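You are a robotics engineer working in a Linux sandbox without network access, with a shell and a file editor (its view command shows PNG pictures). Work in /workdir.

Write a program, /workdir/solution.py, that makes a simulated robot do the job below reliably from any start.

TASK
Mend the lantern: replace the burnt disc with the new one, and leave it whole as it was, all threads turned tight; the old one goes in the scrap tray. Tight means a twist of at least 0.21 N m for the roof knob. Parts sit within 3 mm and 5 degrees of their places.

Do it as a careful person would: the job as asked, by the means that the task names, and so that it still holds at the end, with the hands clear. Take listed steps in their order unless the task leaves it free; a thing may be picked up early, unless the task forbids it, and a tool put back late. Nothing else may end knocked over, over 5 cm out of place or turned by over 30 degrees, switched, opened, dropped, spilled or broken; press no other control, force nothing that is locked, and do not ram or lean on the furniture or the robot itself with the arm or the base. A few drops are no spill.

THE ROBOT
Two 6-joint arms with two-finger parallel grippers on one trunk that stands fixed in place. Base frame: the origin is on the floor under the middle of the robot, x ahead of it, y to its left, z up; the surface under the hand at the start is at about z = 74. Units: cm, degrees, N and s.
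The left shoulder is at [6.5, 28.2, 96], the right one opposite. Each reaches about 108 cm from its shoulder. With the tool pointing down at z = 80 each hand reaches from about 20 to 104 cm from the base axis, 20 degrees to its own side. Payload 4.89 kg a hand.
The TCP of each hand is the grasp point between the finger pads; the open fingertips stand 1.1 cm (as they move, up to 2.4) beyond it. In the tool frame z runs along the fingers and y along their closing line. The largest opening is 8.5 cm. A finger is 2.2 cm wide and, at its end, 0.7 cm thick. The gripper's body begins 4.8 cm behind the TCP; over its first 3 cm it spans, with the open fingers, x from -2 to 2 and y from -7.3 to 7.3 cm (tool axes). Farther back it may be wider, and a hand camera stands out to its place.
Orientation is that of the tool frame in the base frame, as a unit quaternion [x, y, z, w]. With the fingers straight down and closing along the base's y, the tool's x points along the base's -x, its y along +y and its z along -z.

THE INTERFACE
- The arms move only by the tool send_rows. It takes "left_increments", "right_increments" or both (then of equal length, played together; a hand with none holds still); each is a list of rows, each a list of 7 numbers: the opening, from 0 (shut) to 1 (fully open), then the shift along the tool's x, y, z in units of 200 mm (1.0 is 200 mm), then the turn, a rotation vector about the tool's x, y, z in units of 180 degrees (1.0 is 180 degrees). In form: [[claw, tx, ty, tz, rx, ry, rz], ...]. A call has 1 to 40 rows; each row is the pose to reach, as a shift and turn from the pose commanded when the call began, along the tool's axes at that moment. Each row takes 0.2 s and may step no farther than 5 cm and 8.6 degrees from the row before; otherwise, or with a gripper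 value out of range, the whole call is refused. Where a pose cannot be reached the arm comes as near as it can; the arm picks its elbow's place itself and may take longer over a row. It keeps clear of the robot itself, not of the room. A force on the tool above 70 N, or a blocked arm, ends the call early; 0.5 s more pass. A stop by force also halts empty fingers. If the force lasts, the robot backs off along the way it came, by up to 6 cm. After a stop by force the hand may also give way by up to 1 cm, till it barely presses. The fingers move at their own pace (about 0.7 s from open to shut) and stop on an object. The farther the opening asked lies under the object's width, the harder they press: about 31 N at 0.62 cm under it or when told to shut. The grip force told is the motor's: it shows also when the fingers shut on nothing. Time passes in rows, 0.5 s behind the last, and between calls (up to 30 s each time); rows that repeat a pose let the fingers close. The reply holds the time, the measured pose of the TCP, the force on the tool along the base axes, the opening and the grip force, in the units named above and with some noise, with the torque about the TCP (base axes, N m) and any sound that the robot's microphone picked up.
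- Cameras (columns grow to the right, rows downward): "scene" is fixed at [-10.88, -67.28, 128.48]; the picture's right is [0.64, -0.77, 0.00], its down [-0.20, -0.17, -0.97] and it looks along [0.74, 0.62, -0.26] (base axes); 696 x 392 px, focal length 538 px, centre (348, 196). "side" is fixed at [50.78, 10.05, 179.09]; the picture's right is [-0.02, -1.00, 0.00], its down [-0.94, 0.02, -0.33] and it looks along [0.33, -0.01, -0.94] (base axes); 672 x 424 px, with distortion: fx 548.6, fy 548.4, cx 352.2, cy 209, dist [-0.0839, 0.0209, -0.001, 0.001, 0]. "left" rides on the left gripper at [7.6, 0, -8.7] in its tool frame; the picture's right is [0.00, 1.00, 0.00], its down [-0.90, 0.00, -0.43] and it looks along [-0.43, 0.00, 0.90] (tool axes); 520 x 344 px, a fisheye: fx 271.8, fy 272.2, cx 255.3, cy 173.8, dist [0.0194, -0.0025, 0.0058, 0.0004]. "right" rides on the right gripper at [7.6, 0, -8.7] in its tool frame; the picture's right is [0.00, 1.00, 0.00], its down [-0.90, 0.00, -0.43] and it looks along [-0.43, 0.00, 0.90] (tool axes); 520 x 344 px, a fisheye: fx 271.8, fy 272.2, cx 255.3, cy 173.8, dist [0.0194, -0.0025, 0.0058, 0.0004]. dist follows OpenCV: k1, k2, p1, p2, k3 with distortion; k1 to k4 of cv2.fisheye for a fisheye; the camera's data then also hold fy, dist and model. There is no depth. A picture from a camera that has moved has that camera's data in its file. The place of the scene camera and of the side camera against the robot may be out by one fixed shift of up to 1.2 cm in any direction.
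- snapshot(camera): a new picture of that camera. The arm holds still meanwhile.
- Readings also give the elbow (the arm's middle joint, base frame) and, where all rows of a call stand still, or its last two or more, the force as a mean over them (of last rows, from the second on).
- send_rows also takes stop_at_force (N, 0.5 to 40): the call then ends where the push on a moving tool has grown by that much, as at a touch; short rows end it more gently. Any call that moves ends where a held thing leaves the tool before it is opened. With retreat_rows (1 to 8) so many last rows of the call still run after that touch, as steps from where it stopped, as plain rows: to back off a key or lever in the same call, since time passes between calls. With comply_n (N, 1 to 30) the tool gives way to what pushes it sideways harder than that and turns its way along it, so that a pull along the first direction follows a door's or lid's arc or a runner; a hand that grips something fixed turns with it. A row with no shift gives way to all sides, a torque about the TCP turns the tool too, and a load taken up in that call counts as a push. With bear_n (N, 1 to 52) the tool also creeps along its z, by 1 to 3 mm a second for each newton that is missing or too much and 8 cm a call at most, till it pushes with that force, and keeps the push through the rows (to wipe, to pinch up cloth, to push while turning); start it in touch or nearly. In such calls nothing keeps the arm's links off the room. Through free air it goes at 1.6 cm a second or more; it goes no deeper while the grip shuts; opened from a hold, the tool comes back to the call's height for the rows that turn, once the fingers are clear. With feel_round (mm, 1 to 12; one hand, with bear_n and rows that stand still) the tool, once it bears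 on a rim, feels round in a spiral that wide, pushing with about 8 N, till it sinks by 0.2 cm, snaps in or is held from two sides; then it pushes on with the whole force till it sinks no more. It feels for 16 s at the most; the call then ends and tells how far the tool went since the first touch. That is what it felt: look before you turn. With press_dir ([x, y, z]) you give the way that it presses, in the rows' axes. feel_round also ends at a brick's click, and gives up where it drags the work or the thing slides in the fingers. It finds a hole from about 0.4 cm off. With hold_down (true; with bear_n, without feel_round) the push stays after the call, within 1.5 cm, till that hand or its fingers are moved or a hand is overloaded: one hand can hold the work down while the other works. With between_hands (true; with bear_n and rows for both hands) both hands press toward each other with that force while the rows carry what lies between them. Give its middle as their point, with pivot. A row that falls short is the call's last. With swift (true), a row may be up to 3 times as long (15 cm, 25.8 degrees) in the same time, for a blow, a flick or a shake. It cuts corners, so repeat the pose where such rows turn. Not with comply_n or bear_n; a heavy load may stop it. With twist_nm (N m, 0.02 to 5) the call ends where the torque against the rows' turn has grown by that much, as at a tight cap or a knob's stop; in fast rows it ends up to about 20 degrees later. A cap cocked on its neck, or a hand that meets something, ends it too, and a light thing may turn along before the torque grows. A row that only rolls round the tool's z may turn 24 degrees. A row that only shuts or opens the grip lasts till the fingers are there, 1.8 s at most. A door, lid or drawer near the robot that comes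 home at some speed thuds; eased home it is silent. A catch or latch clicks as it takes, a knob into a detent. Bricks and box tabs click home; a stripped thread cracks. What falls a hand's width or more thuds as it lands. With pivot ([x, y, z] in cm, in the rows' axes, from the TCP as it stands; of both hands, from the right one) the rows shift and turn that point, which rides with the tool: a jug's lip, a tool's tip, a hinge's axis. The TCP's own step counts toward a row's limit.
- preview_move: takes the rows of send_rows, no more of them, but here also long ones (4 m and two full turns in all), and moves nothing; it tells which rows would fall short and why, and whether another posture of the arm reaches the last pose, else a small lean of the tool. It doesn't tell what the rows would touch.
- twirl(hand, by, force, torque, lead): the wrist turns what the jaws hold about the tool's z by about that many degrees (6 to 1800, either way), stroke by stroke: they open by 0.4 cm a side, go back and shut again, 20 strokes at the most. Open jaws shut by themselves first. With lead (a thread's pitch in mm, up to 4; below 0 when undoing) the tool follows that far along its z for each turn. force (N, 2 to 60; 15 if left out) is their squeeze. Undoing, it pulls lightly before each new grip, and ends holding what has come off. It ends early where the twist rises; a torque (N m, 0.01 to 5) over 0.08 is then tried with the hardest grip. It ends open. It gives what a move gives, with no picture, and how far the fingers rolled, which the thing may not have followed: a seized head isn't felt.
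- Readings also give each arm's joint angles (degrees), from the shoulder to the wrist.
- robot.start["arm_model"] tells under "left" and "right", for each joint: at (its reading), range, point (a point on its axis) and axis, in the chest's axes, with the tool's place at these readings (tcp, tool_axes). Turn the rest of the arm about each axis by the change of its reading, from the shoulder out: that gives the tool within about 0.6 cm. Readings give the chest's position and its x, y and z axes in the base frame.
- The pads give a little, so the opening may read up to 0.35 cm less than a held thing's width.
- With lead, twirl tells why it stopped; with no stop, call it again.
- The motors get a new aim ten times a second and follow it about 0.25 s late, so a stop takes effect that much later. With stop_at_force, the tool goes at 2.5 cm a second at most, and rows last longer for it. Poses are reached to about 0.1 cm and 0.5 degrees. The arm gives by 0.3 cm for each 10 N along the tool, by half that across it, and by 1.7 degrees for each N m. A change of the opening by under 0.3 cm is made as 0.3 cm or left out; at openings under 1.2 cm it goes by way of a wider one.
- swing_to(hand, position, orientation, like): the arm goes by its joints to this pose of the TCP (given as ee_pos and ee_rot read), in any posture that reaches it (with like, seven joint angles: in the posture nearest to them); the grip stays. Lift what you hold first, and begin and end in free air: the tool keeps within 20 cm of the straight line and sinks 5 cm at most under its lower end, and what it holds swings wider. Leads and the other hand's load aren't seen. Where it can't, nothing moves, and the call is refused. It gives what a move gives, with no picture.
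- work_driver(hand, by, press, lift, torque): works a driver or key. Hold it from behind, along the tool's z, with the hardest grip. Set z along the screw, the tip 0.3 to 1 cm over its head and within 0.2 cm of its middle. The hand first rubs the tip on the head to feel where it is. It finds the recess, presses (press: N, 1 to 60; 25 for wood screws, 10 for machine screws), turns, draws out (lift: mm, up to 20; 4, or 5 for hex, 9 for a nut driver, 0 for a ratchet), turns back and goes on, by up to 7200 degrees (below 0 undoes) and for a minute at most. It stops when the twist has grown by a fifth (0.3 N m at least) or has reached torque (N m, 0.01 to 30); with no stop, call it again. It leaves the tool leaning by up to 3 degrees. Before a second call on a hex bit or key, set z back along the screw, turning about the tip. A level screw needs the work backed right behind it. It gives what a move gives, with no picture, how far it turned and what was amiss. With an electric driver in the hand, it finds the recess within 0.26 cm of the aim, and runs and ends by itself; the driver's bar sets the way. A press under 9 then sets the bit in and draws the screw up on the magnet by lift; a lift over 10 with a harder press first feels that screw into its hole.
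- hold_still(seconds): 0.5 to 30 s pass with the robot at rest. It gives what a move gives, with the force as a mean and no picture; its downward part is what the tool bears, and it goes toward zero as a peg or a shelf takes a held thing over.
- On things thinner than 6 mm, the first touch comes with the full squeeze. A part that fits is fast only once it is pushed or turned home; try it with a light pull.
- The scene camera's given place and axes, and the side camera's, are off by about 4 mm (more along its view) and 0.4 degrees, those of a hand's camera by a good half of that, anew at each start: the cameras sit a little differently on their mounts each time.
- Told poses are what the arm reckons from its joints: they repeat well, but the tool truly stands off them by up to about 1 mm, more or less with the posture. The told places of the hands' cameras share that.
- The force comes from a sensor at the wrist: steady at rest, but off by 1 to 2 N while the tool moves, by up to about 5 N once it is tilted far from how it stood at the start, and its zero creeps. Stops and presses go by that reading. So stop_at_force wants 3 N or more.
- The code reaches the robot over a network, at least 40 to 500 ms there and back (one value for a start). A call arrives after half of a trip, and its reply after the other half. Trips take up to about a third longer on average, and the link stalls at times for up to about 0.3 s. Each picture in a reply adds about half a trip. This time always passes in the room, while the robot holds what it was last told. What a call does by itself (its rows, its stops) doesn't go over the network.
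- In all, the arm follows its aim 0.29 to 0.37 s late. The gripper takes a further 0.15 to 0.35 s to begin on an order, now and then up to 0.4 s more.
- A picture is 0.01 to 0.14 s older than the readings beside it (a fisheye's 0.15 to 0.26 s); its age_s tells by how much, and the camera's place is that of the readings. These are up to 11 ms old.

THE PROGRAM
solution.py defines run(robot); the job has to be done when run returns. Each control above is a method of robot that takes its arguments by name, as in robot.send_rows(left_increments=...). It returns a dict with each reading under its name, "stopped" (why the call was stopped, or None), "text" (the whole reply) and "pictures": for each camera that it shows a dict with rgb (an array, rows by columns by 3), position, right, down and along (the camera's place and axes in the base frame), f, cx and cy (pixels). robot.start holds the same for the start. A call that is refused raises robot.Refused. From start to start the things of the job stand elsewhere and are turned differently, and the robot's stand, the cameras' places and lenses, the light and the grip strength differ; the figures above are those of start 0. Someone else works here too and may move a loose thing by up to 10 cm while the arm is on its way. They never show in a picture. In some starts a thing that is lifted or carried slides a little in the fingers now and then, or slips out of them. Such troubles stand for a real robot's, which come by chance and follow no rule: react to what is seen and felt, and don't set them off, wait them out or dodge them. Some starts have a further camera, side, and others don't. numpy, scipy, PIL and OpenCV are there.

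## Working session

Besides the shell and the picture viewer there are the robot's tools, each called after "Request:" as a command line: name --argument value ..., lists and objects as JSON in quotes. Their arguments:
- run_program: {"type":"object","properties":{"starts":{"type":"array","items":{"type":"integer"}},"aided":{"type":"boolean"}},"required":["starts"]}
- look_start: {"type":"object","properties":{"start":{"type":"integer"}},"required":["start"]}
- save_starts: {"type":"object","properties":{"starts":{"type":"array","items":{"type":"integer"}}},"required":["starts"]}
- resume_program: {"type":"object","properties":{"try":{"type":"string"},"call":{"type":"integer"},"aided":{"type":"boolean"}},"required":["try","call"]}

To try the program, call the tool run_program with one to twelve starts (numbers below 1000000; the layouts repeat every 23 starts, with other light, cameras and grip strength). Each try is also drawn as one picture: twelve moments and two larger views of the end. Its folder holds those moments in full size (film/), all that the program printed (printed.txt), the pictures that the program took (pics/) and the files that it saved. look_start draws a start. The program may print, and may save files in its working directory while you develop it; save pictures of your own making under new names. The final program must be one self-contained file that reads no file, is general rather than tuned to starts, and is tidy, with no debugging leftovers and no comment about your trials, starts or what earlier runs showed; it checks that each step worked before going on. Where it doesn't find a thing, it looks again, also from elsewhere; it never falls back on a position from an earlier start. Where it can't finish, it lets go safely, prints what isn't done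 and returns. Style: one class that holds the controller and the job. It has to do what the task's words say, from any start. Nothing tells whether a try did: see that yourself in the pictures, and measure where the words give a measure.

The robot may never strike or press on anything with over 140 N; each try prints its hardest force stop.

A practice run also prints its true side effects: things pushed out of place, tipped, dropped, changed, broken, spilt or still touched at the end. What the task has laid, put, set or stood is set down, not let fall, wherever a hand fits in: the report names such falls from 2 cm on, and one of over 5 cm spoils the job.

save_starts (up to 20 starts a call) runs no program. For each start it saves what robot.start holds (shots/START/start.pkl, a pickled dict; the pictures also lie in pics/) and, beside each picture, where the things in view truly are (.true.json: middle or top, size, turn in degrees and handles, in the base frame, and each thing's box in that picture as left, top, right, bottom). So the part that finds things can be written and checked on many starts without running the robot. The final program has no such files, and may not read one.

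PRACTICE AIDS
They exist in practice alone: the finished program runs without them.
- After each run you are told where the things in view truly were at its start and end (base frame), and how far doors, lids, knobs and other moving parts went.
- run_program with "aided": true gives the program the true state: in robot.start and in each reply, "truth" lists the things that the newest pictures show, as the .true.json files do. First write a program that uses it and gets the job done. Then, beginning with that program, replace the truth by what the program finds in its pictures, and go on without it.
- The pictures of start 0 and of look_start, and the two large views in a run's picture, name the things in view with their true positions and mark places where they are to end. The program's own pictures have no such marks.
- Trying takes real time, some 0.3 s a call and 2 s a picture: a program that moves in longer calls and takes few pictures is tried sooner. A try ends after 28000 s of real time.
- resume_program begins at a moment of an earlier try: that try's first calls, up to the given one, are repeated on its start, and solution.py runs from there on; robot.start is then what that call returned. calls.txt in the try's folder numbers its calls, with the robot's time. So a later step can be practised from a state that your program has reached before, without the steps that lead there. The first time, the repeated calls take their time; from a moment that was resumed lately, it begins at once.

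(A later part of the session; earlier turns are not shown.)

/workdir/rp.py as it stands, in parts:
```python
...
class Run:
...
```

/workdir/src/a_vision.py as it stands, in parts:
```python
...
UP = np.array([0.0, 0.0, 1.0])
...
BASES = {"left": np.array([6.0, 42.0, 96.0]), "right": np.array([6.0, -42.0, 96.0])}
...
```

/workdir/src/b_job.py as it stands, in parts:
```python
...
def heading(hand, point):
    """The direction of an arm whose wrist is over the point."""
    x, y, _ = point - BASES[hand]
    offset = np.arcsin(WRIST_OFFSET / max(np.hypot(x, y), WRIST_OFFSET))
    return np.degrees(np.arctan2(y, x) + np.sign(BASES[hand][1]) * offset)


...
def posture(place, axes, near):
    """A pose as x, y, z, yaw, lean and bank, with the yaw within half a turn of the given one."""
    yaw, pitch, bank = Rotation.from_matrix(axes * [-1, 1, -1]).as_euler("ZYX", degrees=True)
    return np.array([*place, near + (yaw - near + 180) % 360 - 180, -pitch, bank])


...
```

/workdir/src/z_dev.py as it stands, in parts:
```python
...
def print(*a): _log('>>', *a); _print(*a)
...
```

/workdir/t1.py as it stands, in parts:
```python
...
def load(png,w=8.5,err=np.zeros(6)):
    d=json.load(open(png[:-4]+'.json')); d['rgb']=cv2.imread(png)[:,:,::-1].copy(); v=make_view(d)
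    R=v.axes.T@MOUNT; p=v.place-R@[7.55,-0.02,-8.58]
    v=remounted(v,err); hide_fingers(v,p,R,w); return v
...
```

```bash
cd /workdir && sed -n 420,840p src/b_job.py
```

```text
            free = np.minimum(free, np.linalg.norm(cells - [x, y], axis=2) - radius)
        for other in self.known(part):
            if not other.mounted:
                aside, wide = (other.place - self.rod)[:2], other.radius + (DRIFT + 4) * (other is self.globe)
                share = np.clip((way @ aside) / ((way * way).sum(2) + 1e-9), 0, 1)
                cost += 20 * (np.linalg.norm(aside - share[..., None] * way, axis=2) < part.radius + wide + 1)
        roomy = free > part.radius + 5
        for drift in (DRIFT, 0.0):
            for spot in self.cells[roomy][cost[roomy].argsort()[:1500:2]]:
                axes = self.stance(self.hand, part, spot, [lean], drift)
                if axes is not None:
                    return spot, axes
        raise RuntimeError(f"there is no room for the {part.name}")

    def hover(self, part, axes, opening):
        """Stops over a part on the bench for a close look at where it stands by now."""
        self.travel(part.place - axes @ grasp_offset(part, axes) + 4.5 * UP, axes)
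        self.grip(opening)
        view = self.look()
        if not self.mounting[self.hand].any():
            mounting, _, agreement = fit_mounting([view], part.edges, part.place)
            if agreement > 0.6:
                self.mounting[self.hand], view = mounting, remounted(view, mounting)
        seen = search(view, part, part.place, 1.5, 0.42)
        part.lost = seen is None
        need(not part.lost, f"the {part.name} is no longer where it was seen")
        part.place = np.append(seen[:2], part.place[2])

    def take(self, part, axes):
        """Grips a part where it stands."""
        offset = grasp_offset(part, axes)
        opening = part.width + (1.6 if part.kind == "globe" else 1.9)
        if part.mounted:
            there = part.place - axes @ offset
            self.travel(np.append(there[:2], max(BENCH + CLEAR + TIP + 0.3, there[2] + 4.5)), axes)
            self.grip(opening)
        else:
            self.hover(part, axes, opening)
        self.seize(part, part.place - axes @ offset, part.place, UP, part.width)
        part.lost = False

    def seize(self, part, there, foot, up, width):
        """Goes on to a place and grips a part, given its foot, its upward axis and the width that it has there."""
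        start, axes = self.aim[self.hand]
        self.probe(there, 6)
        part.lost = True
        need((there - self.pose()[0]) @ (there - start) < 0.3 * np.linalg.norm(there - start),
             f"the fingers met something on their way to the {part.name}")
        self.grip(0)
        need(width is None or abs(self.width() - width) < 0.35, f"the fingers did not get the {part.name}")
        self.held, self.span, part.offset, part.up = part, width or 0.0, (foot - there) @ axes, up @ axes

    def lift(self):
        """Raises the held part off the bench, or off the rod."""
        part, (place, axes) = self.held, self.aim[self.hand]
        foot = place + axes @ part.offset
        rise = BENCH + CLEAR - foot[2] if np.linalg.norm((foot - self.rod)[:2]) < 2 else 4.0
        need(rise < 0.1 or not self.probe(place + rise * UP, 15), f"the {part.name} does not come away")
        part.mounted = False

    def foot(self):
        """Where the middle of the held part's foot is."""
        place, axes = self.pose()
        return place + axes @ self.held.offset

    def sense(self):
        """Sees how the held part sits in the fingers by now."""
        part, view, (place, axes) = self.held, self.look(), self.pose()
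        foot, up = fit_held(view, part, self.foot(), axes @ part.up, axes[:, 1])
        part.offset, part.up = (foot - place) @ axes * [1, part is self.globe, 1], up @ axes * [1, 0, 1]

    def align(self, foot, axes):
        """Carries the held part to a place in the air and holds it upright there."""
        part = self.held
        self.travel(foot - axes @ part.offset, axes)
        self.sense()
        tilt = tilt_of(axes @ part.up)
        if np.linalg.norm(tilt) > (4 if part is self.knob else 2):
            axes = upright(-tilt) @ axes
        if np.linalg.norm(foot - axes @ part.offset - self.aim[self.hand][0]) > 0.4:
            self.move((foot - axes @ part.offset, axes))
            self.sense()

    def lower(self, foot, force=4):
        """Lowers the held part till it stands; tells how far over the given place it ended."""
        axes = self.aim[self.hand][1]
        self.probe(foot - 1.5 * UP - axes @ self.held.offset, force)
        return self.foot()[2] - foot[2]

    def feel(self):
        """Feels round for the rod with the held part's hole."""
        axes = self.aim[self.hand][1]
        self.send([self.aim[self.hand]] * 3, bear_n=8, feel_round=6, press_dir=[float(v) for v in -axes[2]])

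    def release(self, part, place):
        """Lets go of a part that stands at this place, and draws the fingers off it."""
        part.place, part.facing, self.held = place, self.aim[self.hand][1][:, 1], None
        self.grip(part.width + 1.7)
        there, axes = self.aim[self.hand]
        self.move((np.append(there[:2], max(there[2] + 4.5, (BENCH + CLEAR + TIP + 0.3) * part.mounted)), axes))

    def set_down(self, place, axes, height=4.0):
        """Stands the held part at a place, coming down from this height over it."""
        self.align(place + height * UP, axes)
        if 0.35 < abs(self.lower(place)) < 2:
            self.sense()
        if abs(self.foot()[2] - place[2]) > 0.9:
            self.bare &= np.linalg.norm((self.cells - place)[..., :2], axis=2) > self.held.radius
            raise RuntimeError(f"the {self.held.name} did not come to stand where it should")
        self.release(self.held, np.append(self.foot()[:2], place[2]))

    def shift(self, part, near):
        """Moves a part that stands on the bench closer to a place, with either hand."""
        for hand in BASES:
            axes = self.stance(hand, part, part.place, (0, 10, 20, 30, 40))
            if axes is not None:
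                self.use(hand)
                berth = self.berth(part, near, lean_of(axes[2]))
                self.take(part, axes)
                self.lift()
                return self.set_down(*berth)
        raise RuntimeError(f"no hand gets at the {part.name}")

    def fetch(self, hand, part, lean):
        """Takes up a part from the bench, after shifting it to the middle if this hand cannot get at it."""
        if self.stance(hand, part, part.place, [lean]) is None:
            self.shift(part, MIDDLE)
        axes = self.stance(hand, part, part.place, [lean])
        need(axes is not None, f"the {hand} hand does not get at the {part.name}")
        self.use(hand)
        self.take(part, axes)
        self.lift()

    # Fallen parts

    def reach_for(self, part, ways):
        """Takes the hand that best gets at one of some poses (place, axes, merit) into use, and gives that pose."""
        for gap, hand in product((0.8, -0.3), BASES):
            way = self.choose(hand, ways, self.things(part), gap)
            if way:
                self.use(hand)
                return way
        raise RuntimeError(f"no hand gets at the fallen {part.name}")

    def room_to_lay(self, part, ways):
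        """The best of some poses (place, axes, merit) for the working hand to lay a part down."""
        way = self.choose(self.hand, ways, self.things(part), 0.8)
        need(way, f"there is no room to turn the {part.name} over")
        return way

    def stand_up(self, part, foot, up):
        """Grips a tilted part in the usual way, the globe at either end, and stands it on a free patch."""
        middle, ways = foot + part.height / 2 * up, []
        for end, yaw, lean in product([up, -up][:1 + (part is self.globe)], range(0, 360, 15), range(-45, 46, 15)):
            grip = tool(yaw, lean)
            axes = upright(tilt_of(end)) @ grip
            ways.append((middle - (part.height / 2 - 0.1) * end - axes @ grasp_offset(part, grip), axes,
                         -4 * (axes[2, 2] + grip[2, 2])))
        there, axes = self.reach_for(part, ways)
        up = -up * np.sign(up @ axes[:, 2])
        berth = self.berth(part, self.rod + part.berth, lean_of(up @ axes))
        self.grip(part.width + 1.9)
        self.travel(there + 4.5 * up, axes)
        self.seize(part, there, middle - part.height / 2 * up, up, part.width)
        self.lift()
        self.set_down(*berth)
        part.lost = False

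    def turn_plate(self, part, foot, up):
        """Turns over a flat part that lies on its back or stands on its rim.

        The hand scoops up the rim banking one way, and lays the part down banking the other way.
        """
        face, inner, ways = up * np.sign(up[2]), part.radius - SCOOP_DEPTH, []
        frame = upright(tilt_of(face))
        for yaw, side, bank in product(range(0, 360, 15), (1, -1), (SCOOP_BANK, 70, 90)):
            axes, tips = frame @ tool(yaw, 0, side * bank), foot + 0.2 * up - side * inner * frame @ tool(yaw)[:, 1]
            if tips[2] > BENCH + SCOOP_HEIGHT - 0.4:
                tips[2] = max(tips[2], BENCH + SCOOP_HEIGHT)
                ways.append((tips - TIP * axes[:, 2], axes, 0.1 * (tips[2] - BENCH) - 2 * axes[2, 2]))
        there, axes = self.reach_for(part, ways)
        outward = np.cross(face, np.cross(face, axes[:, 2]))
        side, spot = np.sign(up @ axes[:, 1]), self.berth(part, self.rod + part.berth, 0)[0]
        lays = [(spot - side * inner * tool(yaw)[:, 1] + SCOOP_HEIGHT * UP, tool(yaw, 0, side * SCOOP_BANK))
                for yaw in range(0, 360, 15)]
        low, laid = self.room_to_lay(part, [(tips - TIP * lay[:, 2], lay, 0) for tips, lay in lays])
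        self.grip(SCOOP_OPENING)
        self.travel(there + 4 * outward, axes)
        self.seize(part, there, there + (TIP + inner + 0.4) * axes[:, 2], side * axes[:, 1], None)
        self.probe(there + (3 + 1.4 * part.radius) * UP, 15)
        ahead = np.append(laid[:2, 2] / np.hypot(*laid[:2, 2]), 0)
        touch = spot + part.radius * (ahead - laid[:, 2]) - laid @ part.offset
        self.travel(touch + 4 * UP, laid)
        self.probe(touch - 0.3 * UP, 3)
        part.place, self.held = spot, None
        self.grip(SCOOP_OPENING)
        self.probe(low, 8)
        self.move((low - 3.5 * ahead, laid), (low - 3.5 * ahead + 5 * UP, laid))

    def turn_knob(self, foot, up):
        """Brings the toppled knob from its top to its side, or from its side to its foot.

        The hand takes it leaning one way and lays it down leaning the other.
        """
        knob, tilt, middle = self.knob, np.hypot(*tilt_of(up)), foot + KNOB_BAND * up
        grips = [tool(yaw, lean) for yaw, lean in product(range(0, 360, 10), (40, 30, 15, 0))]
        there, axes = self.reach_for(knob, [
            (middle - (TIP - 0.55) * grip[:, 2], grip, 0.1 * lean_of(grip[2]) - 15 * abs(up @ grip[:, 1]))
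            for grip in grips if abs(up @ grip[:, 1]) < 0.4 and up[:2] @ grip[:2, 0] > -0.01])
        spot, lean = self.berth(knob, self.rod + knob.berth, 0)[0], lean_of(axes[2]) - tilt + 90 * (tilt > 120)
        lays = [tool(yaw, max(lean, -50)) for yaw in range(0, 360, 15)]
        laid = self.room_to_lay(knob, [(spot + KNOB_BAND * UP - (TIP - 0.55) * lay[:, 2], lay, 0) for lay in lays])[1]
        self.grip(knob.width + 1.9)
        self.travel(there + 4.5 * UP, axes)
        self.seize(knob, there, middle, up, knob.width)
        self.lift()
        self.travel(spot + 5.5 * UP - laid @ knob.offset, laid)
        self.probe(spot - laid @ knob.offset, 4)
        self.release(knob, spot)

    def find(self, part):
        """Looks for a part, and stands it on the bench again if it has fallen over."""
        for _ in range(5):
            fallen = self.locate(part)
            if not fallen:
                return
            foot, up = fallen
            if part is self.globe or up[2] > 0.5:
                self.stand_up(part, foot, up)
            elif part is self.knob:
                self.turn_knob(foot, up)
            else:
                self.turn_plate(part, foot, up)
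        raise RuntimeError(f"the {part.name} does not stand up")

    # The knob

    def pull_test(self):
        """Whether the gripped knob is held by its thread."""
        place, axes = self.aim[self.hand]
        holds = self.probe(place + 1.0 * UP, 5)
        if holds:
            self.send([(place, axes)] * 2)
        return holds

    def unscrew(self):
        """Undoes the knob stroke by stroke, and ends holding it."""
        self.take(self.knob, tool(heading("left", self.rod) - STROKE / 2))
        self.held = None
        for _ in range(16):
            self.claw["left"] = 0.0
            self.roll(STROKE, STROKE / 360 * PITCH)
            need(abs(self.width() - self.knob.width) < 0.35, "the fingers lost the knob")
            self.knob.place = self.knob.place + STROKE / 360 * PITCH * UP
            if not self.pull_test():
                self.held = self.knob
                self.lift()
                self.roll(-STROKE / 2)
                return
            self.claw["left"] = (self.knob.width + 1.5) / OPEN
            self.roll(-STROKE)
        raise RuntimeError("the knob does not come off")

    def screw(self):
        """Starts the held knob on its thread and runs it down."""
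        self.align(self.rod + CLEAR * UP, tool(heading("left", self.rod) + STROKE / 2))
        if self.lower(self.rod + (ROD_TOP - 0.2) * UP) > 0.15:
            self.feel()
        self.roll(-STROKE, bear_n=4, twist_nm=0.15)
        need(self.pull_test(), "the knob did not take its thread")
        self.knob.place, self.knob.mounted, self.held = self.rod + (ROD_TOP - 0.3) * UP, True, None
        for stroke in range(14):
            self.claw["left"] = (self.knob.width + 1.5) / OPEN
            self.roll(STROKE)
            self.claw["left"] = 0.0
            if self.roll(-STROKE, -STROKE / 360 * PITCH, twist_nm=0.12):
                return need(stroke >= 3, "the knob binds before it is down")
        raise RuntimeError("the knob does not draw down")

    def tighten(self):
        """Turns the knob till it bears the final twist."""
        for _ in range(3):
            self.reading = self.robot.twirl(hand="left", by=360, force=30, lead=10 * PITCH, torque=TIGHT)
            self.aim["left"], self.claw["left"] = self.pose(), self.width() / OPEN
            if "torque asked" in (self.reading["stopped"] or ""):
                return
        raise RuntimeError("the knob did not get tight")

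    # The job

    def prepare(self, part):
        """Looks for a part whose place is in doubt, and moves the globe off if it is in the hand's way."""
        if part.lean and np.linalg.norm(self.globe.place - self.rod) < 30:
            self.find(self.globe)
            self.shift(self.globe, self.rod + self.globe.berth)
        if part.lost or not part.mounted:
            self.find(part)

    def dismount(self, part):
        """Takes a part off the lantern."""
        self.use("left")
        if part is self.knob:
            self.unscrew()
        else:
            self.take(part, self.lantern_axes(part))
            self.lift()

    def remove(self, part):
        """Takes a part off the lantern and parks it."""
        self.prepare(part)
        if part.mounted:
            self.use("left")
            berth = self.berth(part, self.rod + part.berth, part.lean)
            self.dismount(part)
            self.set_down(*berth)

    def thread(self, part):
        """Lowers the held part over the rod to its seat; one that slid in the fingers gets there early."""
        self.align(self.rod + CLEAR * UP, self.lantern_axes(part))
        over = self.rod
        for _ in range(4):
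            gap = self.lower(over + part.seat * UP, 5)
            if abs(gap) < 0.35 or abs(gap) < 2 and self.sits(part):
                return
            self.feel()
            over = np.append(self.foot()[:2], BENCH)
        raise RuntimeError(f"the {part.name} does not go down to its seat")

    def install(self, part):
        """Puts a part in its place on the lantern, and makes sure that it stays there with the fingers off."""
        self.prepare(part)
        if part.mounted:
            self.dismount(part)
        else:
            self.fetch("left", part, part.lean)
        if part is self.knob:
            self.screw()
            self.tighten()
        else:
            self.thread(part)
        part.mounted = True
        self.release(part, self.rod + part.seat * UP)
        part.lost = not self.sits(part)
        need(not part.lost, f"the {part.name} does not sit in its place")

    def in_tray(self, part):
        """Looks whether a part lies in the tray."""
        self.locate_tray()
        self.locate(part)
        return np.linalg.norm(part.place - self.tray.place) < 4

    def scrap(self, part):
        """Lays a part in the tray."""
        if self.in_tray(part):
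            return
        if part.lost:
            self.find(part)
        floor = self.tray.place + TRAY_FLOOR * UP
        ways = [(hand, lean, self.stance(hand, part, floor, [lean])) for lean in (0, 8, 16, 24) for hand in BASES]
        ways = [way for way in ways if way[2] is not None]
        need(ways, "no hand gets into the tray")
        hand, lean, axes = ways[0]
        self.fetch(hand, part, lean)
        self.set_down(floor, axes, TRAY_TOP + MARGIN + 0.5)
        need(self.in_tray(part), f"the {part.name} is not in the tray")

    def let_go(self):
        """Stands what the hand holds on whatever is below it, and draws the open fingers back."""
        if self.held:
            part = self.held
            self.lower(np.append(self.foot()[:2], BENCH))
            part.place, part.lost, self.held = np.append(self.foot()[:2], BENCH), True, None
        if self.claw[self.hand] == 0:
            self.grip(self.width() + 1.7)
        place, axes = self.aim[self.hand]
        self.probe(place + 4 * UP, 15)

    def recover(self):
        """Gets the working hand empty and clear after a step has been broken off."""
        if self.held and not self.held.lost:
            try:
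                self.lift()
                return self.set_down(*self.berth(self.held, self.rod + self.held.berth, lean_of(self.held.up)))
            except RuntimeError as trouble:
                print(trouble)
        self.let_go()
        if not self.globe.mounted and not self.globe.lost:
            self.find(self.globe)

    def attempt(self, step, *parts):
        """Does a step, with fresh tries after any trouble; tells whether it got done."""
        for number in range(6):
            try:
                if number:
                    self.recover()
                step(*parts)
                return True
            except (RuntimeError, self.robot.Refused) as trouble:
                print(trouble)
        return False

    def steps(self):
        old = self.parts[:-1]
        return ([(self.survey,), (self.calibrate,)] + [(self.remove, part) for part in old]
                + [(self.install, part) for part in [self.new] + old[-2::-1]] + [(self.scrap, self.burnt)])

    def run(self):
        steps = self.steps()
        while steps and self.attempt(*steps[0]):
            steps.pop(0)
        if steps:
            self.attempt(self.let_go)
            print("Not done:", ", ".join(" the ".join([step.__name__] + [part.name for part in parts])
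                                         for step, *parts in steps))
        else:
            print("The lantern is mended, and the burnt disc lies in the scrap tray.")
        self.attempt(self.rest)


def run(robot):
    LanternRepair(robot).run()
```

```bash
cd /workdir && cat src/z_dev.py x_drop.py x_knob.py rp.py d11.py q4.py
```

```text
# ---------------------------------------------------------------- development harness
import pickle as _pk, functools as _ft, time as _tm, traceback as _tb, base64 as _b64, zlib as _zl
np.set_printoptions(precision=2, suppress=True, linewidth=200)
_out, _print = open('dev.txt', 'w'), print
def _log(*a): _print(*a, file=_out, flush=True)
def print(*a): _log('>>', *a); _print(*a)
_NAMES = {'knob': 'roof knob', 'roof': 'lantern roof', 'globe': 'lantern globe'}
class _Robot:
    def __init__(s, robot, n0=0):
        s.r, s.start, s.Refused, s.n, s.truth, s.t, s.log = robot, robot.start, robot.Refused, n0, {}, 0, []
        s.see(robot.start)
    def see(s, rep):
        s.t = rep.get('time_s', s.t)
        for t in rep.get('truth', []) or []: s.truth[t['name']] = dict(t, n=s.n)
    def __getattr__(s, name):
        def call(**kw):
            rep = getattr(s.r, name)(**kw); s.n += 1; s.see(rep)
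            s.log.append((s.n, name, kw, {k: v for k, v in rep.items() if k != 'pictures'}))
            extra = [l for l in rep['text'].split('\n') if not l.startswith(('left', 'right', 'chest', 'time', 'stopped in', 'taken', 'truth'))]
            if name != 'snapshot' and (extra or (rep.get('stopped') and "row's line" not in rep['stopped'])): _log(f'      !{s.n} {name}', (rep.get('stopped') or '')[:170], extra)
            return rep
        return call
def _fmt(a):
    if isinstance(a, SimpleNamespace): return getattr(a, 'name', 'view')
    if isinstance(a, np.ndarray) and a.shape == (3, 3): return 'yaw%.0f/lean%.0f/bank%.0f' % tuple(posture(UP, a, 0)[3:])
    if isinstance(a, list): return f'[{len(a)}]'
    if isinstance(a, float): return '%.2f' % a
    if callable(a): return a.__name__
    return str(a)
_depth = [0]
def _true(job, part):
    t = job.robot.truth.get(_NAMES.get(part.name, part.name))
    return '' if not t or t['n'] < job.robot.n - 1 else f"TRUE {t['centre']} zc-h/2 {t['centre'][2]-part.height/2:.2f} yaw {t['yaw']} tilt {t['tilt']}"
def _wrap(name, after=None, before=True):
    f = getattr(LanternRepair, name, None)
    if f is None: return
    @_ft.wraps(f)
    def g(job, *a, **k):
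        head = '  ' * _depth[0] + f"{name}({', '.join(map(_fmt, a))})"
        if before: _log(f'{job.robot.n:4d} {job.robot.t:6.1f} {head} [{job.hand}]')
        _depth[0] += 1
        try: out = f(job, *a, **k)
        finally: _depth[0] -= 1
        if after: _log(f'{job.robot.n:4d} {job.robot.t:6.1f} {head} ->', after(job, out, *a))
        return out
    setattr(LanternRepair, name, g)
def _state(j, *a):
    r, h = j.reading, j.hand
    return f"{_fmt(a[0])[:20]} at {j.pose()[0]} F {r[h+'_force']} Tz {r[h+'_wrist_torque'][2]} w {j.width()}"
for _n in ('remove', 'install', 'scrap', 'take', 'shift', 'set_down', 'fetch', 'recover', 'let_go', 'unscrew', 'screw', 'turn_knob', 'turn_plate', 'stand_up'): _wrap(_n)
_wrap('survey', lambda j, o: f"rod {j.rod} new {j.new.place} tray {j.tray and j.tray.place} {_true(j, j.new)}")
_wrap('calibrate', lambda j, o: f"rod {j.rod} mount {j.mounting['left']} {_true(j, j.roof)}")
_wrap('locate', lambda j, o, p: f"{p.place} mounted {p.mounted} lost {p.lost} {_true(j, p)}")
_wrap('locate_tray', lambda j, o: f"{j.tray.place} {j.robot.truth.get('scrap tray')}", False)
_wrap('sense', lambda j, o, *a: f"foot {j.foot()} d_offset {j.held.offset - grasp_offset(j.held, j.aim[j.hand][1])} up {np.degrees(j.pose()[1] @ j.held.up)[:2]} {_true(j, j.held)}", False)
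_wrap('sits', lambda j, o, p: f'{o} ' + _true(j, p), False)
_wrap('inspect', lambda j, o, p, near: (f"mid {o[0] + p.height / 2 * o[1]} tilt {np.hypot(*tilt_of(o[1])):.1f} up {o[1]}" if o else 'None') + ' ' + _true(j, p), False)
_wrap('reach_for', lambda j, o, *a: f'{j.hand} {o[0]} {_fmt(o[1])}', False)
_wrap('hover', lambda j, o, p, *a: f"{p.place} mount {j.mounting[j.hand] if j.hand == 'right' else ''} {_true(j, p)}", False)
for _n in ('probe', 'lower', 'feel', 'roll', 'tighten'): _wrap(_n, _state, False)
_wrap('grip', lambda j, o, w: _state(j, '') if w == 0 else '', False)
_search = search
def search(view, part, centre, span, *a, **k):
    t = _tm.process_time(); out = _search(view, part, centre, span, *a, **k)
    _log(' ' * 12 + '  ' * _depth[0] + f"search {part.name} near {centre} -> {out} {'' if out is None else match(view, part.edges, out)} ({_tm.process_time()-t:.1f}s)")
    return out
_attempt = LanternRepair.attempt
def _att(job, step, *parts):
    _saved.append((job.robot.n, _pk.dumps({k: v for k, v in vars(job).items() if k not in ('robot', 'cells', 'reading')})))
    return _attempt(job, step, *parts)
LanternRepair.attempt = _att
_saved = []
RESUME = None
EXTRA = None
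def run(robot):
    r = _Robot(robot, RESUME[1] if RESUME else 0); job = LanternRepair.__new__(LanternRepair) if RESUME else LanternRepair(r)
    try:
        if RESUME:
            vars(job).update(_pk.loads(_zl.decompress(_b64.b64decode(RESUME[2]))))
            job.robot, job.cells = r, grid(np.array([75.0, 20.0, BENCH]), 70, 1.0)
            job.reading = r.hold_still(seconds=0.5)
            for p, q in zip(job.parts, lantern_parts()): vars(p).update({k: v for k, v in vars(q).items() if k not in vars(p)})
            if EXTRA: EXTRA(job)
            steps = job.steps()[RESUME[0]:RESUME[3]]
            for step in steps: job.attempt(*step)
        else:
            job.run()
    except Exception:
        print(_tb.format_exc())
    finally:
        _pk.dump((_saved, r.log), open('log.pkl', 'wb'))

# practice only: lets parts fall on purpose, to exercise the recovery
import os as _os
_rng = np.random.default_rng(int.from_bytes(_os.urandom(4), 'little'))
_send, _drops, _quiet = LanternRepair.send, {}, [False]
CHANCE, MOST, TOPPLE = 0.3, 2, 2
def _look_true(job, part):
    job.use('left'); job.look_at(np.append(job.pose()[0][:2], BENCH), 30)
    t = job.robot.truth.get(_NAMES.get(part.name, part.name)); _log('LANDED', part.name, _true(job, part))
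    if _true(job, part) and (t['tilt'] > 1 or t['centre'][2] - part.height / 2 > 74.2) and np.linalg.norm(t['centre'][:2] - job.rod[:2]) > 0.5:
        _log('SAMPLE', part.name, job.robot.n)
def _dropping(job, poses, **options):
    part = job.held
    if part and not part.lost and not _quiet[0] and set(options) <= {'stop_at_force'} and _drops.get(part.name, 0) < MOST and len(poses) > 2:
        high = [k for k, (p, a) in enumerate(poses[:-1]) if k and (p + a @ part.offset)[2] > BENCH + 10 and (np.linalg.norm((p + a @ part.offset - job.rod)[:2]) > 0.6 )]
        if high and _rng.random() < CHANCE:
            k = int(_rng.choice(high)); _drops[part.name] = _drops.get(part.name, 0) + 1
            place, axes = job.aim[job.hand]; poses = poses[:k + 4]
            rows = [[float(v) for v in ((part.width + 0.9) / OPEN * (i >= k - 2), *((t - place) @ axes / 20), *(Rotation.from_matrix(axes.T @ a).as_rotvec() / np.pi))] for i, (t, a) in enumerate(poses)]
            job.reading = job.robot.send_rows(**{job.hand + '_increments': rows}); job.aim[job.hand] = job.pose()
            _log('DROP', part.name, 'from', poses[k][0] + poses[k][1] @ part.offset - job.rod)
            foot = job.foot(); job.held = None; part.place, part.lost = np.append(foot[:2], BENCH), True; job.claw[job.hand] = (part.width + 0.9) / OPEN
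            _look_true(job, part)
            raise RuntimeError(f'(dropped {part.name})')
    return _send(job, poses, **options)
LanternRepair.send = _dropping
def topple(job, part):
    _quiet[0] = True
    try:
        job.find(part); job.use('left')
        if part.mounted: return
        axes = job.stance('left', part, part.place, [45]); spot = part.place.copy()
        if axes is None: return
        lays = [tool(yaw, -45 if part is job.globe else -51) for yaw in range(0, 360, 15)]
        way = job.choose('left', [(spot + (9 if part is job.globe else part.radius + 2) * UP, lay, 3 * _rng.random()) for lay in lays], job.things(part), 2.0)
        if way is None: return
        laid = way[1]
        job.take(part, axes); job.lift(); part.lost = True
        low = spot - job.underside(0, laid)
        job.travel(low + 3 * UP, laid); job.probe(low - 0.3 * UP, 3); job.release(part, spot)
        _log('TOPPLED', part.name); _look_true(job, part)
    finally: _quiet[0] = False
_steps = LanternRepair.steps
def _more(job):
    steps = _steps(job)
    for part in [job.parts[i] for i in _rng.choice([0, 1, 2, 3, 4, 5, 6], TOPPLE, replace=False, p=[.15, .05, .3, .25, .05, .05, .15])]:
        at = max(i for i, s in enumerate(steps) if s[1:] and s[1] is part)
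        steps.insert(at, (_ft.wraps(topple)(lambda p: topple(job, p)), part))
    return steps
LanternRepair.steps = _more

def EXTRA(job):
    """practice only: topple the knob by letting it go tilted, then right it"""
    k = job.knob
    for turn, lean0, lean1, h in ((60, 30, -60, 2.2), (-100, 37, -65, 6.0), (150, 37, -65, 3.0), (-20, 37, -50, 9.0), (100, 0, 0, 16.0)):
        job.find(k); job.use('left'); job.take(k, tool(heading('left', k.place) + turn * 0, lean0)); job.lift()
        spot = job.rod + [-16, 34, 0]; axes = tool(heading('left', spot) + (turn if abs(turn) > 50 else 70), lean1)
        job.travel(spot + (h + 1) * UP - axes @ k.offset, axes); job.release(k, spot)
        _log('TOPPLED'); 
        def fix(): job.find(k); job.stand_knob()
        print('righted', job.attempt(fix))
"""offline access to a run's pictures"""
import pickle,json,glob,sys,re,cv2,numpy as np
sys.path.insert(0,'/workdir')
exec(open('/workdir/src/a_vision.py').read()+open('/workdir/src/b_job.py').read())
np.set_printoptions(precision=2,suppress=True,linewidth=180)
class Run:
    def __init__(s,name):
        s.dir=f'/workdir/runs/{name}'; s.saved,s.log=pickle.load(open(s.dir+'/log.pkl','rb'))
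        s.files=sorted(f for f in glob.glob(s.dir+'/pics/*.png') if not f.split('/')[-1].startswith('000'))
        s.shots={}; last=None; k=0
        for n,name,kw,rep in s.log:
            if name=='snapshot': s.shots[n]=(s.files[k],kw['camera'],last,rep); k+=1
            elif 'left_ee_pos' in rep: last=rep
        s.mount=pickle.loads(s.saved[-1][1])['mounting']; s.rod=pickle.loads(s.saved[-1][1])['rod']
        s.text=open((glob.glob(s.dir+'/dev.txt')+[s.dir+'/printed.txt'])[0]).read()
    def view(s,n,mount=True):
        f,h,r,rep=s.shots[n]; d=json.load(open(f[:-4]+'.json')); d['rgb']=cv2.imread(f)[:,:,::-1].copy()
        v=make_view(d,s.gains(h)); v=remounted(v,s.mount[h]*mount)
        v.tcp=np.array(r[h+'_ee_pos']); v.tool=Rotation.from_quat(r[h+'_ee_rot']).as_matrix(); v.w=r[h+'_grip_width']; v.raw=d['rgb']
        hide_fingers(v,v.tcp,v.tool,v.w); v.truth={t['name']:t for t in rep.get('truth',[])}; return v
    def gains(s,h):
        f=s.dir+f'/pics/000_{h}.png'; d=json.load(open(f[:-4]+'.json')); d['rgb']=cv2.imread(f)[:,:,::-1].copy(); v=make_view(d)
        ax=v.axes.T@np.array([[0,1,0],[-.9,0,-.43],[-.43,0,.9]]); hide_fingers(v,v.place-ax@[7.6,0,-8.7],ax,8.5); return white_balance(v)
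    def calls(s,pat): return [int(l.split()[0]) for l in s.text.split('\n') if re.search(pat,l)]
def show(v,items=(),k=1,mask=False):
    im=v.raw[:,:,::-1].astype(np.float32)
    if mask: im[v.clear<.5]+=[50,0,30]
    im=cv2.resize(np.clip(im,0,255).astype(np.uint8),None,fx=k,fy=k,interpolation=cv2.INTER_CUBIC)
    for i,(edges,place,tilt) in enumerate(items):
        px,_,due,seen=trace(v,outline(edges,40),np.array([place]),tilt)
        for u in px[0][seen[0]>0]: cv2.circle(im,tuple(np.round(((u+.5)*k-.5)*16).astype(int)),14,[(0,0,255),(255,0,0),(0,255,255)][i%3],-1,cv2.LINE_AA,4)
    return im
def tile(T,cols,out='/workdir/v/a.png'):
    T=list(T)
    while len(T)%cols: T.append(np.zeros_like(T[0]))
    cv2.imwrite(out,np.vstack([np.hstack(T[i:i+cols]) for i in range(0,len(T),cols)]))
PARTS={p.name:p for p in lantern_parts()}
from ds import *
r=run('018_start60')
for n,name,kw,rep in r.log:
    if 415<=n<=452 and name!='snapshot' and 'right_increments' in kw:
        print(n,len(kw['right_increments']),np.array(rep['right_ee_pos']),np.array(rep['right_joint angles']),np.round(posture(UP,Rotation.from_quat(rep['right_ee_rot']).as_matrix(),0)[3:]),rep['time_s'],[l for l in rep['text'].split('\n') if not l.startswith(('left','right_','chest','time','truth'))])
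import pickle
st=pickle.load(open('shots/0/start.pkl','rb')); print([j['range'] for j in st['arm_model']['right']['joints']] if 'joints' in st['arm_model']['right'] else st['arm_model']['right'])
from rp import *
import time
st=pickle.load(open('runs/016_start30/log.pkl','rb'))[0][9][1]
class Fake:
    class Refused(Exception): pass
    def __init__(s,j): s.j=j; s.p={h:j.aim[h] for h in BASES}; s.w={h:8.5 for h in BASES}; s.track=[]; s.jy={h:posture(*j.aim[h],0)[3] for h in BASES}
    def read(s):
        r={'stopped':None}
        for h,(p,a) in s.p.items(): r.update({h+'_ee_pos':p,h+'_ee_rot':Rotation.from_matrix(a).as_quat(),h+'_grip_width':s.w[h],h+'_joint angles':[0,s.jy[h]]})
        return r
    def send_rows(s,**k):
        h='left' if 'left_increments' in k else 'right'; p,a=s.p[h]; assert len(k[h+'_increments'])<=40
        for r in k[h+'_increments']:
            q=(p+a@np.array(r[1:4])*20,a@Rotation.from_rotvec(np.array(r[4:])*np.pi).as_matrix())
            assert np.linalg.norm(q[0]-s.p[h][0])<5
            s.p[h]=q; s.jy[h]=posture(*q,s.jy[h])[3]; s.w[h]=max(r[0]*8.5,s.width); b,sp=arm_shape(h,*q)
            s.track.append((sp,(b[6:,2]-b[6:,3]).min()-74,s.j.underside(*q)[2]-74 if s.j.held else 99))
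            if 'stop_at_force' in k and s.j.held and s.track[-1][2]<-0.05 and s.track[-1][2]<s.track[-2][2]-.01: break
        return s.read()
rng=np.random.default_rng(0); bad=0
for i in range(60):
    j=LanternRepair.__new__(LanternRepair); vars(j).update(pickle.loads(st)); j.cells=grid(np.array([75.0, 20.0, BENCH]), 70, 1.0); j.span=0
    f=j.robot=Fake(j); j.reading=f.read(); j.sense=lambda:None
    part=j.parts[i%7]; f.width=part.width; way=rng.uniform(0,6.3); d=rng.uniform(9+part.radius,20); c=j.rod+d*np.array([np.cos(way),np.sin(way),0])
    if any(np.linalg.norm((o.place-c)[:2])<o.radius+part.radius for o in j.known(part)): continue
    tilt=rng.choice([90,153]) if part is j.knob else rng.choice([90,20]) if part is j.globe else rng.choice([180,180,150,80,25])
    w=rng.uniform(0,6.3); up=upright(tilt*np.array([np.cos(w),np.sin(w)]))[:,2]
    foot=c+UP*(part.radius*np.hypot(*up[:2])+(part.height if tilt==180 else 0)); 
    if part is j.knob: foot=c+1.5*UP-.9*up
    part.lost=True; part.place=c; t=time.time()
    try:
        if part is j.globe or up[2]>.5: j.stand_up(part,foot,up)
        elif part is j.knob: j.turn_knob(foot,up)
        else: j.turn_plate(part,foot,up)
        print(part.name,tilt,(c-j.rod)[:2].round(),j.hand,'min spare/body/load',np.min(f.track,0),len(f.track),'%.1fs'%(time.time()-t))
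    except RuntimeError as e: print(part.name,tilt,(c-j.rod)[:2].round(),'FAIL',e,up)
```

```bash
cd /workdir && python3 d11.py 2>&1 | cut -c1-420 | head -60
```

```text
431 28 [ 88.02 -44.48  97.  ] [-11.4  70.2   0.    1.2  57.1  89.  175.3] [173.  14.  -2.] 1581.9 ['right hand out of reach, approached as far as the arm can: row 1 (row 1: joint 3, 6 at its end (1 is at the shoulder); short by 1.2 cm and 0.0 degrees)', "right joints allow a turn about the tool's z of: [0.0, -350.0]"]
433 31 [ 87.88 -44.58  97.58] [-11.7  69.8   0.    1.2  56.7  88.4 175.4] [173.  14.  -3.] 1584.6 ['right hand out of reach, approached as far as the arm can: row 2 (row 2: joint 3, 6 at its end (1 is at the shoulder); short by 1.2 cm and 7.0 degrees)', "right joints allow a turn about the tool's z of: [0.0, -350.0]"]
438 27 [ 87.66 -44.54  98.52] [-11.7  68.3   0.    2.9  57.3  88.3 175.3] [173.  14.  -3.] 1601.2 ['right hand out of reach, approached as far as the arm can: row 1 (row 1: joint 3, 6 at its end (1 is at the shoulder); short by 1.1 cm and 0.0 degrees)', "right joints allow a turn about the tool's z of: [0.0, -350.0]"]
440 25 [ 87.68 -44.53  98.54] [-11.7  68.3   0.    2.9  57.3  88.3 175.3] [173.  14.  -3.] 1603.8 ['right hand out of reach, approached as far as the arm can: row 2 (row 2: joint 3, 6 at its end (1 is at the shoulder); short by 0.1 cm and 8.0 degrees)', "right joints allow a turn about the tool's z of: [0.0, -350.0]"]
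441 1 [ 87.68 -44.56  98.54] [-11.7  68.3   0.    2.9  57.3  88.3 175.3] [173.  14.  -3.] 1605.8 ["right joints allow a turn about the tool's z of: [0.0, -350.0]"]
443 39 [ 88.45 -44.54  76.82] [-11.6  67.7   0.   36.3  90.1  88.3 175.5] [173.  14.  -3.] 1616.2 ["right joints allow a turn about the tool's z of: [0.0, -350.0]"]
444 1 [ 88.5  -44.53  76.97] [-11.5  67.6   0.   36.3  90.1  88.5 175.5] [173.  14.  -3.] 1618.0 ["right joints allow a turn about the tool's z of: [0.0, -350.0]"]
445 16 [ 88.47 -44.5   80.84] [-11.6  65.7   0.   34.4  86.3  88.4 175.5] [173.  14.  -3.] 1622.2 ["right joints allow a turn about the tool's z of: [0.0, -350.0]"]
446 24 [ 88.47 -44.5   80.84] [-11.6  65.7   0.   34.4  86.3  88.4 175.5] [173.  14.  -3.] 1623.7 ['right hand out of reach, approached as far as the arm can: row 2 (row 2: joint 6 at its end (1 is at the shoulder); short by 1.3 cm and 7.0 degrees)', "right joints allow a turn about the tool's z of: [0.0, -350.0]"]
448 19 [ 88.48 -44.48  80.8 ] [-11.7  65.7   0.   34.3  86.1  87.9 175.3] [173.  14.  -3.] 1625.7 ['right hand out of reach, approached as far as the arm can: row 1 (row 1: joint 6 at its end (1 is at the shoulder); short by 1.4 cm and 8.0 degrees)', "right joints allow a turn about the tool's z of: [0.0, -350.0]"]
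450 39 [ 88.7  -42.04  80.33] [-10.2  66.4   0.   33.6  86.   87.2 175.6] [174.  14.  -4.] 1628.7 ['right hand out of reach, approached as far as the arm can: row 5 (row 5: joint 6 at its end (1 is at the shoulder); short by 0.9 cm and 1.0 degrees)', "right joints allow a turn about the tool's z of: [0.0, -350.0]"]
451 16 [ 88.67 -42.11  84.32] [-10.2  65.    0.   30.6  81.6  87.2 175.6] [174.  14.  -4.] 1633.0 ["right joints allow a turn about the tool's z of: [0.0, -350.0]"]
452 27 [ 88.49 -42.22  88.88] [-10.5  63.5   0.   26.8  76.4  86.8 175.2] [174.  14.  -4.] 1634.6 ['right hand out of reach, approached as far as the arm can: row 3 (row 3: joint 6 at its end (1 is at the shoulder); short by 1.5 cm and 6.0 degrees)', "right joints allow a turn about the tool's z of: [0.0, -350.0]"]
{'at': [15.26, 5.79, 0.0, 80.44, 86.32, 89.91, 15.38], 'range': [[-170.0, 170.0], [-95.0, 112.0], [0.0, 0.0], [2.0, 164.0], [-66.0, 273.0], [-170.0, 170.0], [-175.0, 175.0]], 'point': [[6.0, -42.0, 0.0], [2.37, -28.69, 0.0], [2.37, -28.69, 0.0], [9.95, -40.2, 42.28], [47.68, -29.9, 44.86], [44.34, -17.65, 44.86], [54.0, -15.0, 34.88]], 'axis': [[0.0, 0.0, 1.0], [-0.2632, 0.9647, 0.0], [0.0, 0.0, 0.0], [-0.2632, 0.964
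```

```bash
cd /workdir && cat > d12.py <<'E'
from rp import *
r=Run('018_start60')
c=0
for n,name,kw,rep in r.log:
    if name!='snapshot' and 'right_increments' in kw:
        j=np.array(rep['right_joint angles'])
        p=posture(UP,Rotation.from_quat(rep['right_ee_rot']).as_matrix(),0)[3:]
        rows=np.array(kw['right_increments'])
        print(n,len(rows),np.array(rep['right_ee_pos']).round(),j.round(),np.round(p),'head %.0f'%heading('right',np.array(rep['right_ee_pos'])),'rz',(rows[[0,len(rows)//2,-1],6]*180).round(),'short' if 'out of reach' in rep['text'] else '')
        c+=abs(j[-1])>170
        if c>5: break
E
python3 d12.py | tail -32
```

```text
2 15 [ 52. -45. 110.] [-21.  -7.   0. 103.  96.  90.   0.] [-21.   0.  -0.] head -21 rz [-0. 12. 21.] 
137 1 [ 52. -45. 110.] [-21.  -7.   0. 102.  96.  90.   0.] [-21.   0.  -0.] head -21 rz [0. 0. 0.] 
138 25 [81.  1. 78.] [  9.  73.   0.  33.  84.  44. -31.] [30.  0. 50.] head 21 rz [  0. -28. -47.] 
139 13 [80.  4. 78.] [ 11.  72.   0.  36.  87.  44. -28.] [30.  0. 50.] head 23 rz [0. 0. 0.] 
140 1 [80.  4. 78.] [ 11.  72.   0.  36.  86.  43. -28.] [30.  0. 51.] head 23 rz [0. 0. 0.] 
141 39 [80.  4. 89.] [ 11.  66.   0.  32.  77.  44. -28.] [30.  0. 50.] head 23 rz [0. 0. 0.] 
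142 26 [ 85. -42.  87.] [ -4.  46.   0.  95. 188. 110. -72.] [ 60.  -0. -50.] head -10 rz [  0. -17. -34.] 
143 18 [ 85. -42.  83.] [ -4.  50.   0.  95. 192. 110. -72.] [ 60.   0. -50.] head -10 rz [0. 0. 0.] 
144 1 [ 85. -42.  83.] [ -4.  50.   0.  95. 192. 110. -72.] [ 60.   0. -50.] head -10 rz [0. 0. 0.] 
145 24 [ 83. -41.  77.] [ -3.  55.   0.  97. 199. 110. -72.] [ 60.   0. -50.] head -9 rz [0. 0. 0.] 
146 5 [ 80. -39.  82.] [ -1.  47.   0. 103. 197. 112. -71.] [ 60.   0. -50.] head -8 rz [0. 0. 0.] 
147 15 [ 88. -44. 101.] [-11.  48.   0.  40.  89.  90.  -0.] [-10.  -0.   0.] head -11 rz [ 0. 34. 66.] 
148 1 [ 88. -44. 101.] [-11.  48.   0.  40.  89.  90.   0.] [-11.  -0.   0.] head -11 rz [0. 0. 0.] 
150 17 [ 90. -41.  90.] [ -5.  63.   0.  29.  85. 104. 117.] [-121.   15.    0.] head -9 rz [ -0.  63. 110.] 
152 21 [ 90. -45.  90.] [-11.  74.   0.   4.  63.  91. 175.] [174.  15.  -1.] head -11 rz [  0.  75. 135.] short
154 27 [ 90. -45.  90.] [-11.  74.   0.   4.  63.  91. 175.] [174.  15.  -1.] head -11 rz [  -0.   97. -169.] short
156 1 [ 90. -45.  90.] [-11.  74.   0.   4.  63.  91. 175.] [174.  15.  -1.] head -11 rz [0. 0. 0.] 
157 40 [ 90. -45.  90.] [-11.  74.   0.   4.  63.  90. 175.] [174.  15.  -1.] head -11 rz [ -0. 155. -52.] short
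158 6 [ 90. -45.  90.] [-11.  73.   0.   6.  64.  90. 175.] [174.  15.  -1.] head -11 rz [ 8. 16. 16.] short
159 39 [ 90. -45.  77.] [-11.  72.   0.  28.  85.  90. 176.] [174.  15.  -1.] head -11 rz [0. 0. 0.] 
```

```bash
cd /workdir && cat > d13.py <<'E'
from rp import *
import glob
out={'left':[], 'right':[]}
for d in sorted(glob.glob('runs/018_*')):
    try: saved,log=pickle.load(open(d+'/log.pkl','rb'))
    except Exception as e: continue
    short=0
    for n,name,kw,rep in log:
        for h in BASES:
            if h+'_increments' in kw:
                j=np.array(rep[h+'_joint angles']); near=np.sign(BASES[h][1])*(j[-1]-j[0])
                p=posture(UP,Rotation.from_quat(rep[h+'_ee_rot']).as_matrix(),near)[3:]
                out[h].append((near,p[0],p[1],p[2]))
                if 'out of reach' in rep['text']:
                    short+=1
                    if 'start60' not in d: print(d,n,h,np.array(rep[h+'_ee_pos']),j.round(),p.round(),[l for l in rep['text'].split('\n') if 'out of reach' in l][0][50:200])
for h in out:
    a=np.array(out[h]); print(h,len(a),np.abs(a[:,0]-a[:,1]).max(),np.percentile(np.abs(a[:,0]-a[:,1]),[50,90,99]))
E
python3 d13.py | tail -32
```

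```text
runs/018_start62 243 left [89.78 45.2  98.01] [-22.  72.   0.   2.  48.  52.  52.] [ 83. -45.  -0.] rm can: row 2 (row 2: joint 3 at its end (1 is at the shoulder); short by 0.2 cm and 7.0 degrees)
runs/018_start62 351 left [88.15 65.49 84.82] [-35.  82.   0.   2.  55.  52. 139.] [184.   0.  47.] rm can: row 3 (row 3: joint 3 at its end (1 is at the shoulder); short by 0.4 cm and 4.0 degrees)
runs/018_start62 354 left [88.08 65.42 84.9 ] [-35.  82.   0.   2.  55.  52. 139.] [184.   1.  47.] rm can: row 2 (row 2: joint 3 at its end (1 is at the shoulder); short by 0.2 cm and 7.0 degrees)
runs/018_start62 356 left [88.03 65.13 85.49] [-35.  81.   0.   2.  55.  53. 138.] [183.   0.  45.] rm can: row 2 (row 2: joint 3 at its end (1 is at the shoulder); short by 0.8 cm and 6.0 degrees)
runs/018_start62 358 left [87.93 65.05 85.65] [-35.  81.   0.   3.  55.  53. 138.] [182.  -0.  45.] rm can: row 2 (row 2: joint 3 at its end (1 is at the shoulder); short by 0.4 cm and 7.0 degrees)
runs/018_start62 360 left [87.87 64.91 85.66] [-35.  81.   0.   3.  55.  53. 138.] [182.  -0.  45.] rm can: row 2 (row 2: joint 3 at its end (1 is at the shoulder); short by 0.3 cm and 7.0 degrees)
runs/018_start64 388 left [ 89.9   46.71 103.11] [-24.  70.   0.   2.  45.  45.  54.] [ 90. -51.  -1.] rm can: row 8 (row 8: joint 3 at its end (1 is at the shoulder); short by 0.9 cm and 0.0 degrees)
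runs/018_start64 391 left [ 89.83  46.62 102.96] [-24.  70.   0.   2.  45.  46.  54.] [ 89. -51.  -0.] rm can: row 2 (row 2: joint 3 at its end (1 is at the shoulder); short by 0.2 cm and 7.0 degrees)
runs/018_start64 393 left [ 89.72  46.59 103.01] [-24.  70.   0.   2.  45.  46.  54.] [ 88. -50.  -1.] rm can: row 2 (row 2: joint 3 at its end (1 is at the shoulder); short by 0.1 cm and 8.0 degrees)
runs/018_start64 404 left [89.84 45.51 80.71] [-13.  81.   0.   3.  65.  84.  17.] [ 31. -20.  -0.] rm can: row 19 (row 19: joint 3 at its end (1 is at the shoulder); short by 0.1 cm and 4.0 degrees)
runs/018_start64 408 left [89.79 45.43 82.33] [-13.  81.   0.   1.  63.  84.  17.] [ 31. -20.  -0.] rm can: row 1 (row 1: joint 3 at its end (1 is at the shoulder); short by 1.9 cm and 0.0 degrees)
runs/018_start65 342 left [75.73 74.93 85.27] [-29.  78.   0.   4.  50. 112. -30.] [ -7. -38.   0.] rm can: row 18 (row 18: joint 3 at its end (1 is at the shoulder); short by 0.5 cm and 3.0 degrees)
runs/018_start65 343 left [76.25 75.   82.93] [-28.  82.   0.   1.  51. 111. -30.] [ -7. -38.   0.] rm can: row 11 (row 11: joint 3 at its end (1 is at the shoulder); short by 0.4 cm and 0.0 degrees)
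runs/018_start65 345 left [75.98 75.   85.18] [-29.  79.   0.   3.  50. 112. -30.] [ -7. -38.   1.] rm can: row 2 (row 2: joint 3 at its end (1 is at the shoulder); short by 2.3 cm and 0.0 degrees)
runs/018_start65 346 left [75.84 74.92 87.17] [-29.  78.   0.   1.  48. 112. -30.] [ -7. -37.   1.] rm can: row 1 (row 1: joint 3 at its end (1 is at the shoulder); short by 1.1 cm and 0.0 degrees)
runs/018_start65 446 left [90.04 44.57 99.51] [-16.  69.   0.   2.  59.  73.  53.] [ 71. -21.  -0.] rm can: row 7 (row 7: joint 3 at its end (1 is at the shoulder); short by 0.2 cm and 3.0 degrees)
runs/018_start65 449 left [89.8  44.54 99.42] [-16.  67.   0.   5.  60.  74.  50.] [ 67. -20.  -1.] rm can: row 2 (row 2: joint 3 at its end (1 is at the shoulder); short by 0.2 cm and 4.0 degrees)
runs/018_start65 464 left [89.9  45.25 98.03] [-22.  73.   0.   2.  48.  51.  52.] [ 83. -46.  -0.] rm can: row 8 (row 8: joint 3 at its end (1 is at the shoulder); short by 0.3 cm and 8.0 degrees)
runs/018_start65 467 left [89.76 45.19 98.07] [-22.  72.   0.   3.  48.  52.  52.] [ 83. -45.  -0.] rm can: row 2 (row 2: joint 3 at its end (1 is at the shoulder); short by 0.2 cm and 7.0 degrees)
runs/018_start70 288 left [ 88.96  46.72 103.86] [-22.  67.   0.   4.  50.  55.  56.] [ 85. -40.  -0.] rm can: row 12 (row 12: joint 3 at its end (1 is at the shoulder); short by 0.3 cm and 8.0 degrees)
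runs/018_start70 291 left [ 88.87  46.66 103.8 ] [-22.  67.   0.   3.  50.  55.  56.] [ 84. -40.  -1.] rm can: row 2 (row 2: joint 3 at its end (1 is at the shoulder); short by 0.3 cm and 7.0 degrees)
runs/018_start70 293 left [ 88.78  46.63 104.38] [-22.  68.   0.   1.  48.  55.  56.] [ 84. -39.  -1.] rm can: row 2 (row 2: joint 3 at its end (1 is at the shoulder); short by 0.8 cm and 7.0 degrees)
runs/018_start70 308 left [89.6  45.48 80.64] [-14.  81.   0.   4.  64.  80.  23.] [ 39. -23.  -0.] rm can: row 19 (row 19: joint 3 at its end (1 is at the shoulder); short by 0.2 cm and 4.0 degrees)
runs/018_start70 312 left [89.66 45.41 81.41] [-14.  82.   0.   1.  62.  80.  23.] [ 39. -23.  -1.] rm can: row 1 (row 1: joint 3 at its end (1 is at the shoulder); short by 2.8 cm and 0.0 degrees)
runs/018_start72 358 left [72.42 79.22 85.92] [-37.  77.   0.   4.  48.  98. -11.] [ 23. -34.   0.] rm can: row 16 (row 16: joint 3 at its end (1 is at the shoulder); short by 1.2 cm and 6.0 degrees)
runs/018_start72 359 left [72.74 79.46 84.07] [-37.  80.   0.   1.  48.  98. -11.] [ 23. -34.   0.] rm can: row 9 (row 9: joint 3 at its end (1 is at the shoulder); short by 0.4 cm and 0.0 degrees)
runs/018_start72 361 left [72.52 79.39 86.26] [-37.  78.   0.   1.  47.  98. -12.] [ 23. -33.  -0.] rm can: row 2 (row 2: joint 3 at its end (1 is at the shoulder); short by 2.3 cm and 0.0 degrees)
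runs/018_start72 362 left [72.31 79.27 88.18] [-37.  77.   0.   1.  46.  98. -12.] [ 23. -33.   0.] rm can: row 1 (row 1: joint 3 at its end (1 is at the shoulder); short by 1.1 cm and 0.0 degrees)
runs/018_start72 365 left [72.16 79.16 89.23] [-37.  76.   0.   1.  45.  98. -12.] [ 23. -33.   1.] rm can: row 1 (row 1: joint 3 at its end (1 is at the shoulder); short by 1.1 cm and 0.0 degrees)
runs/018_start72 367 left [72.06 79.17 90.23] [-37.  75.   0.   2.  45.  98. -12.] [ 23. -32.   0.] rm can: row 1 (row 1: joint 3 at its end (1 is at the shoulder); short by 2.0 cm and 0.0 degrees)
left 3951 13.186423948827887 [ 0.07  5.03 11.96]
right 369 9.913418208451091 [0.05 0.15 9.17]
```

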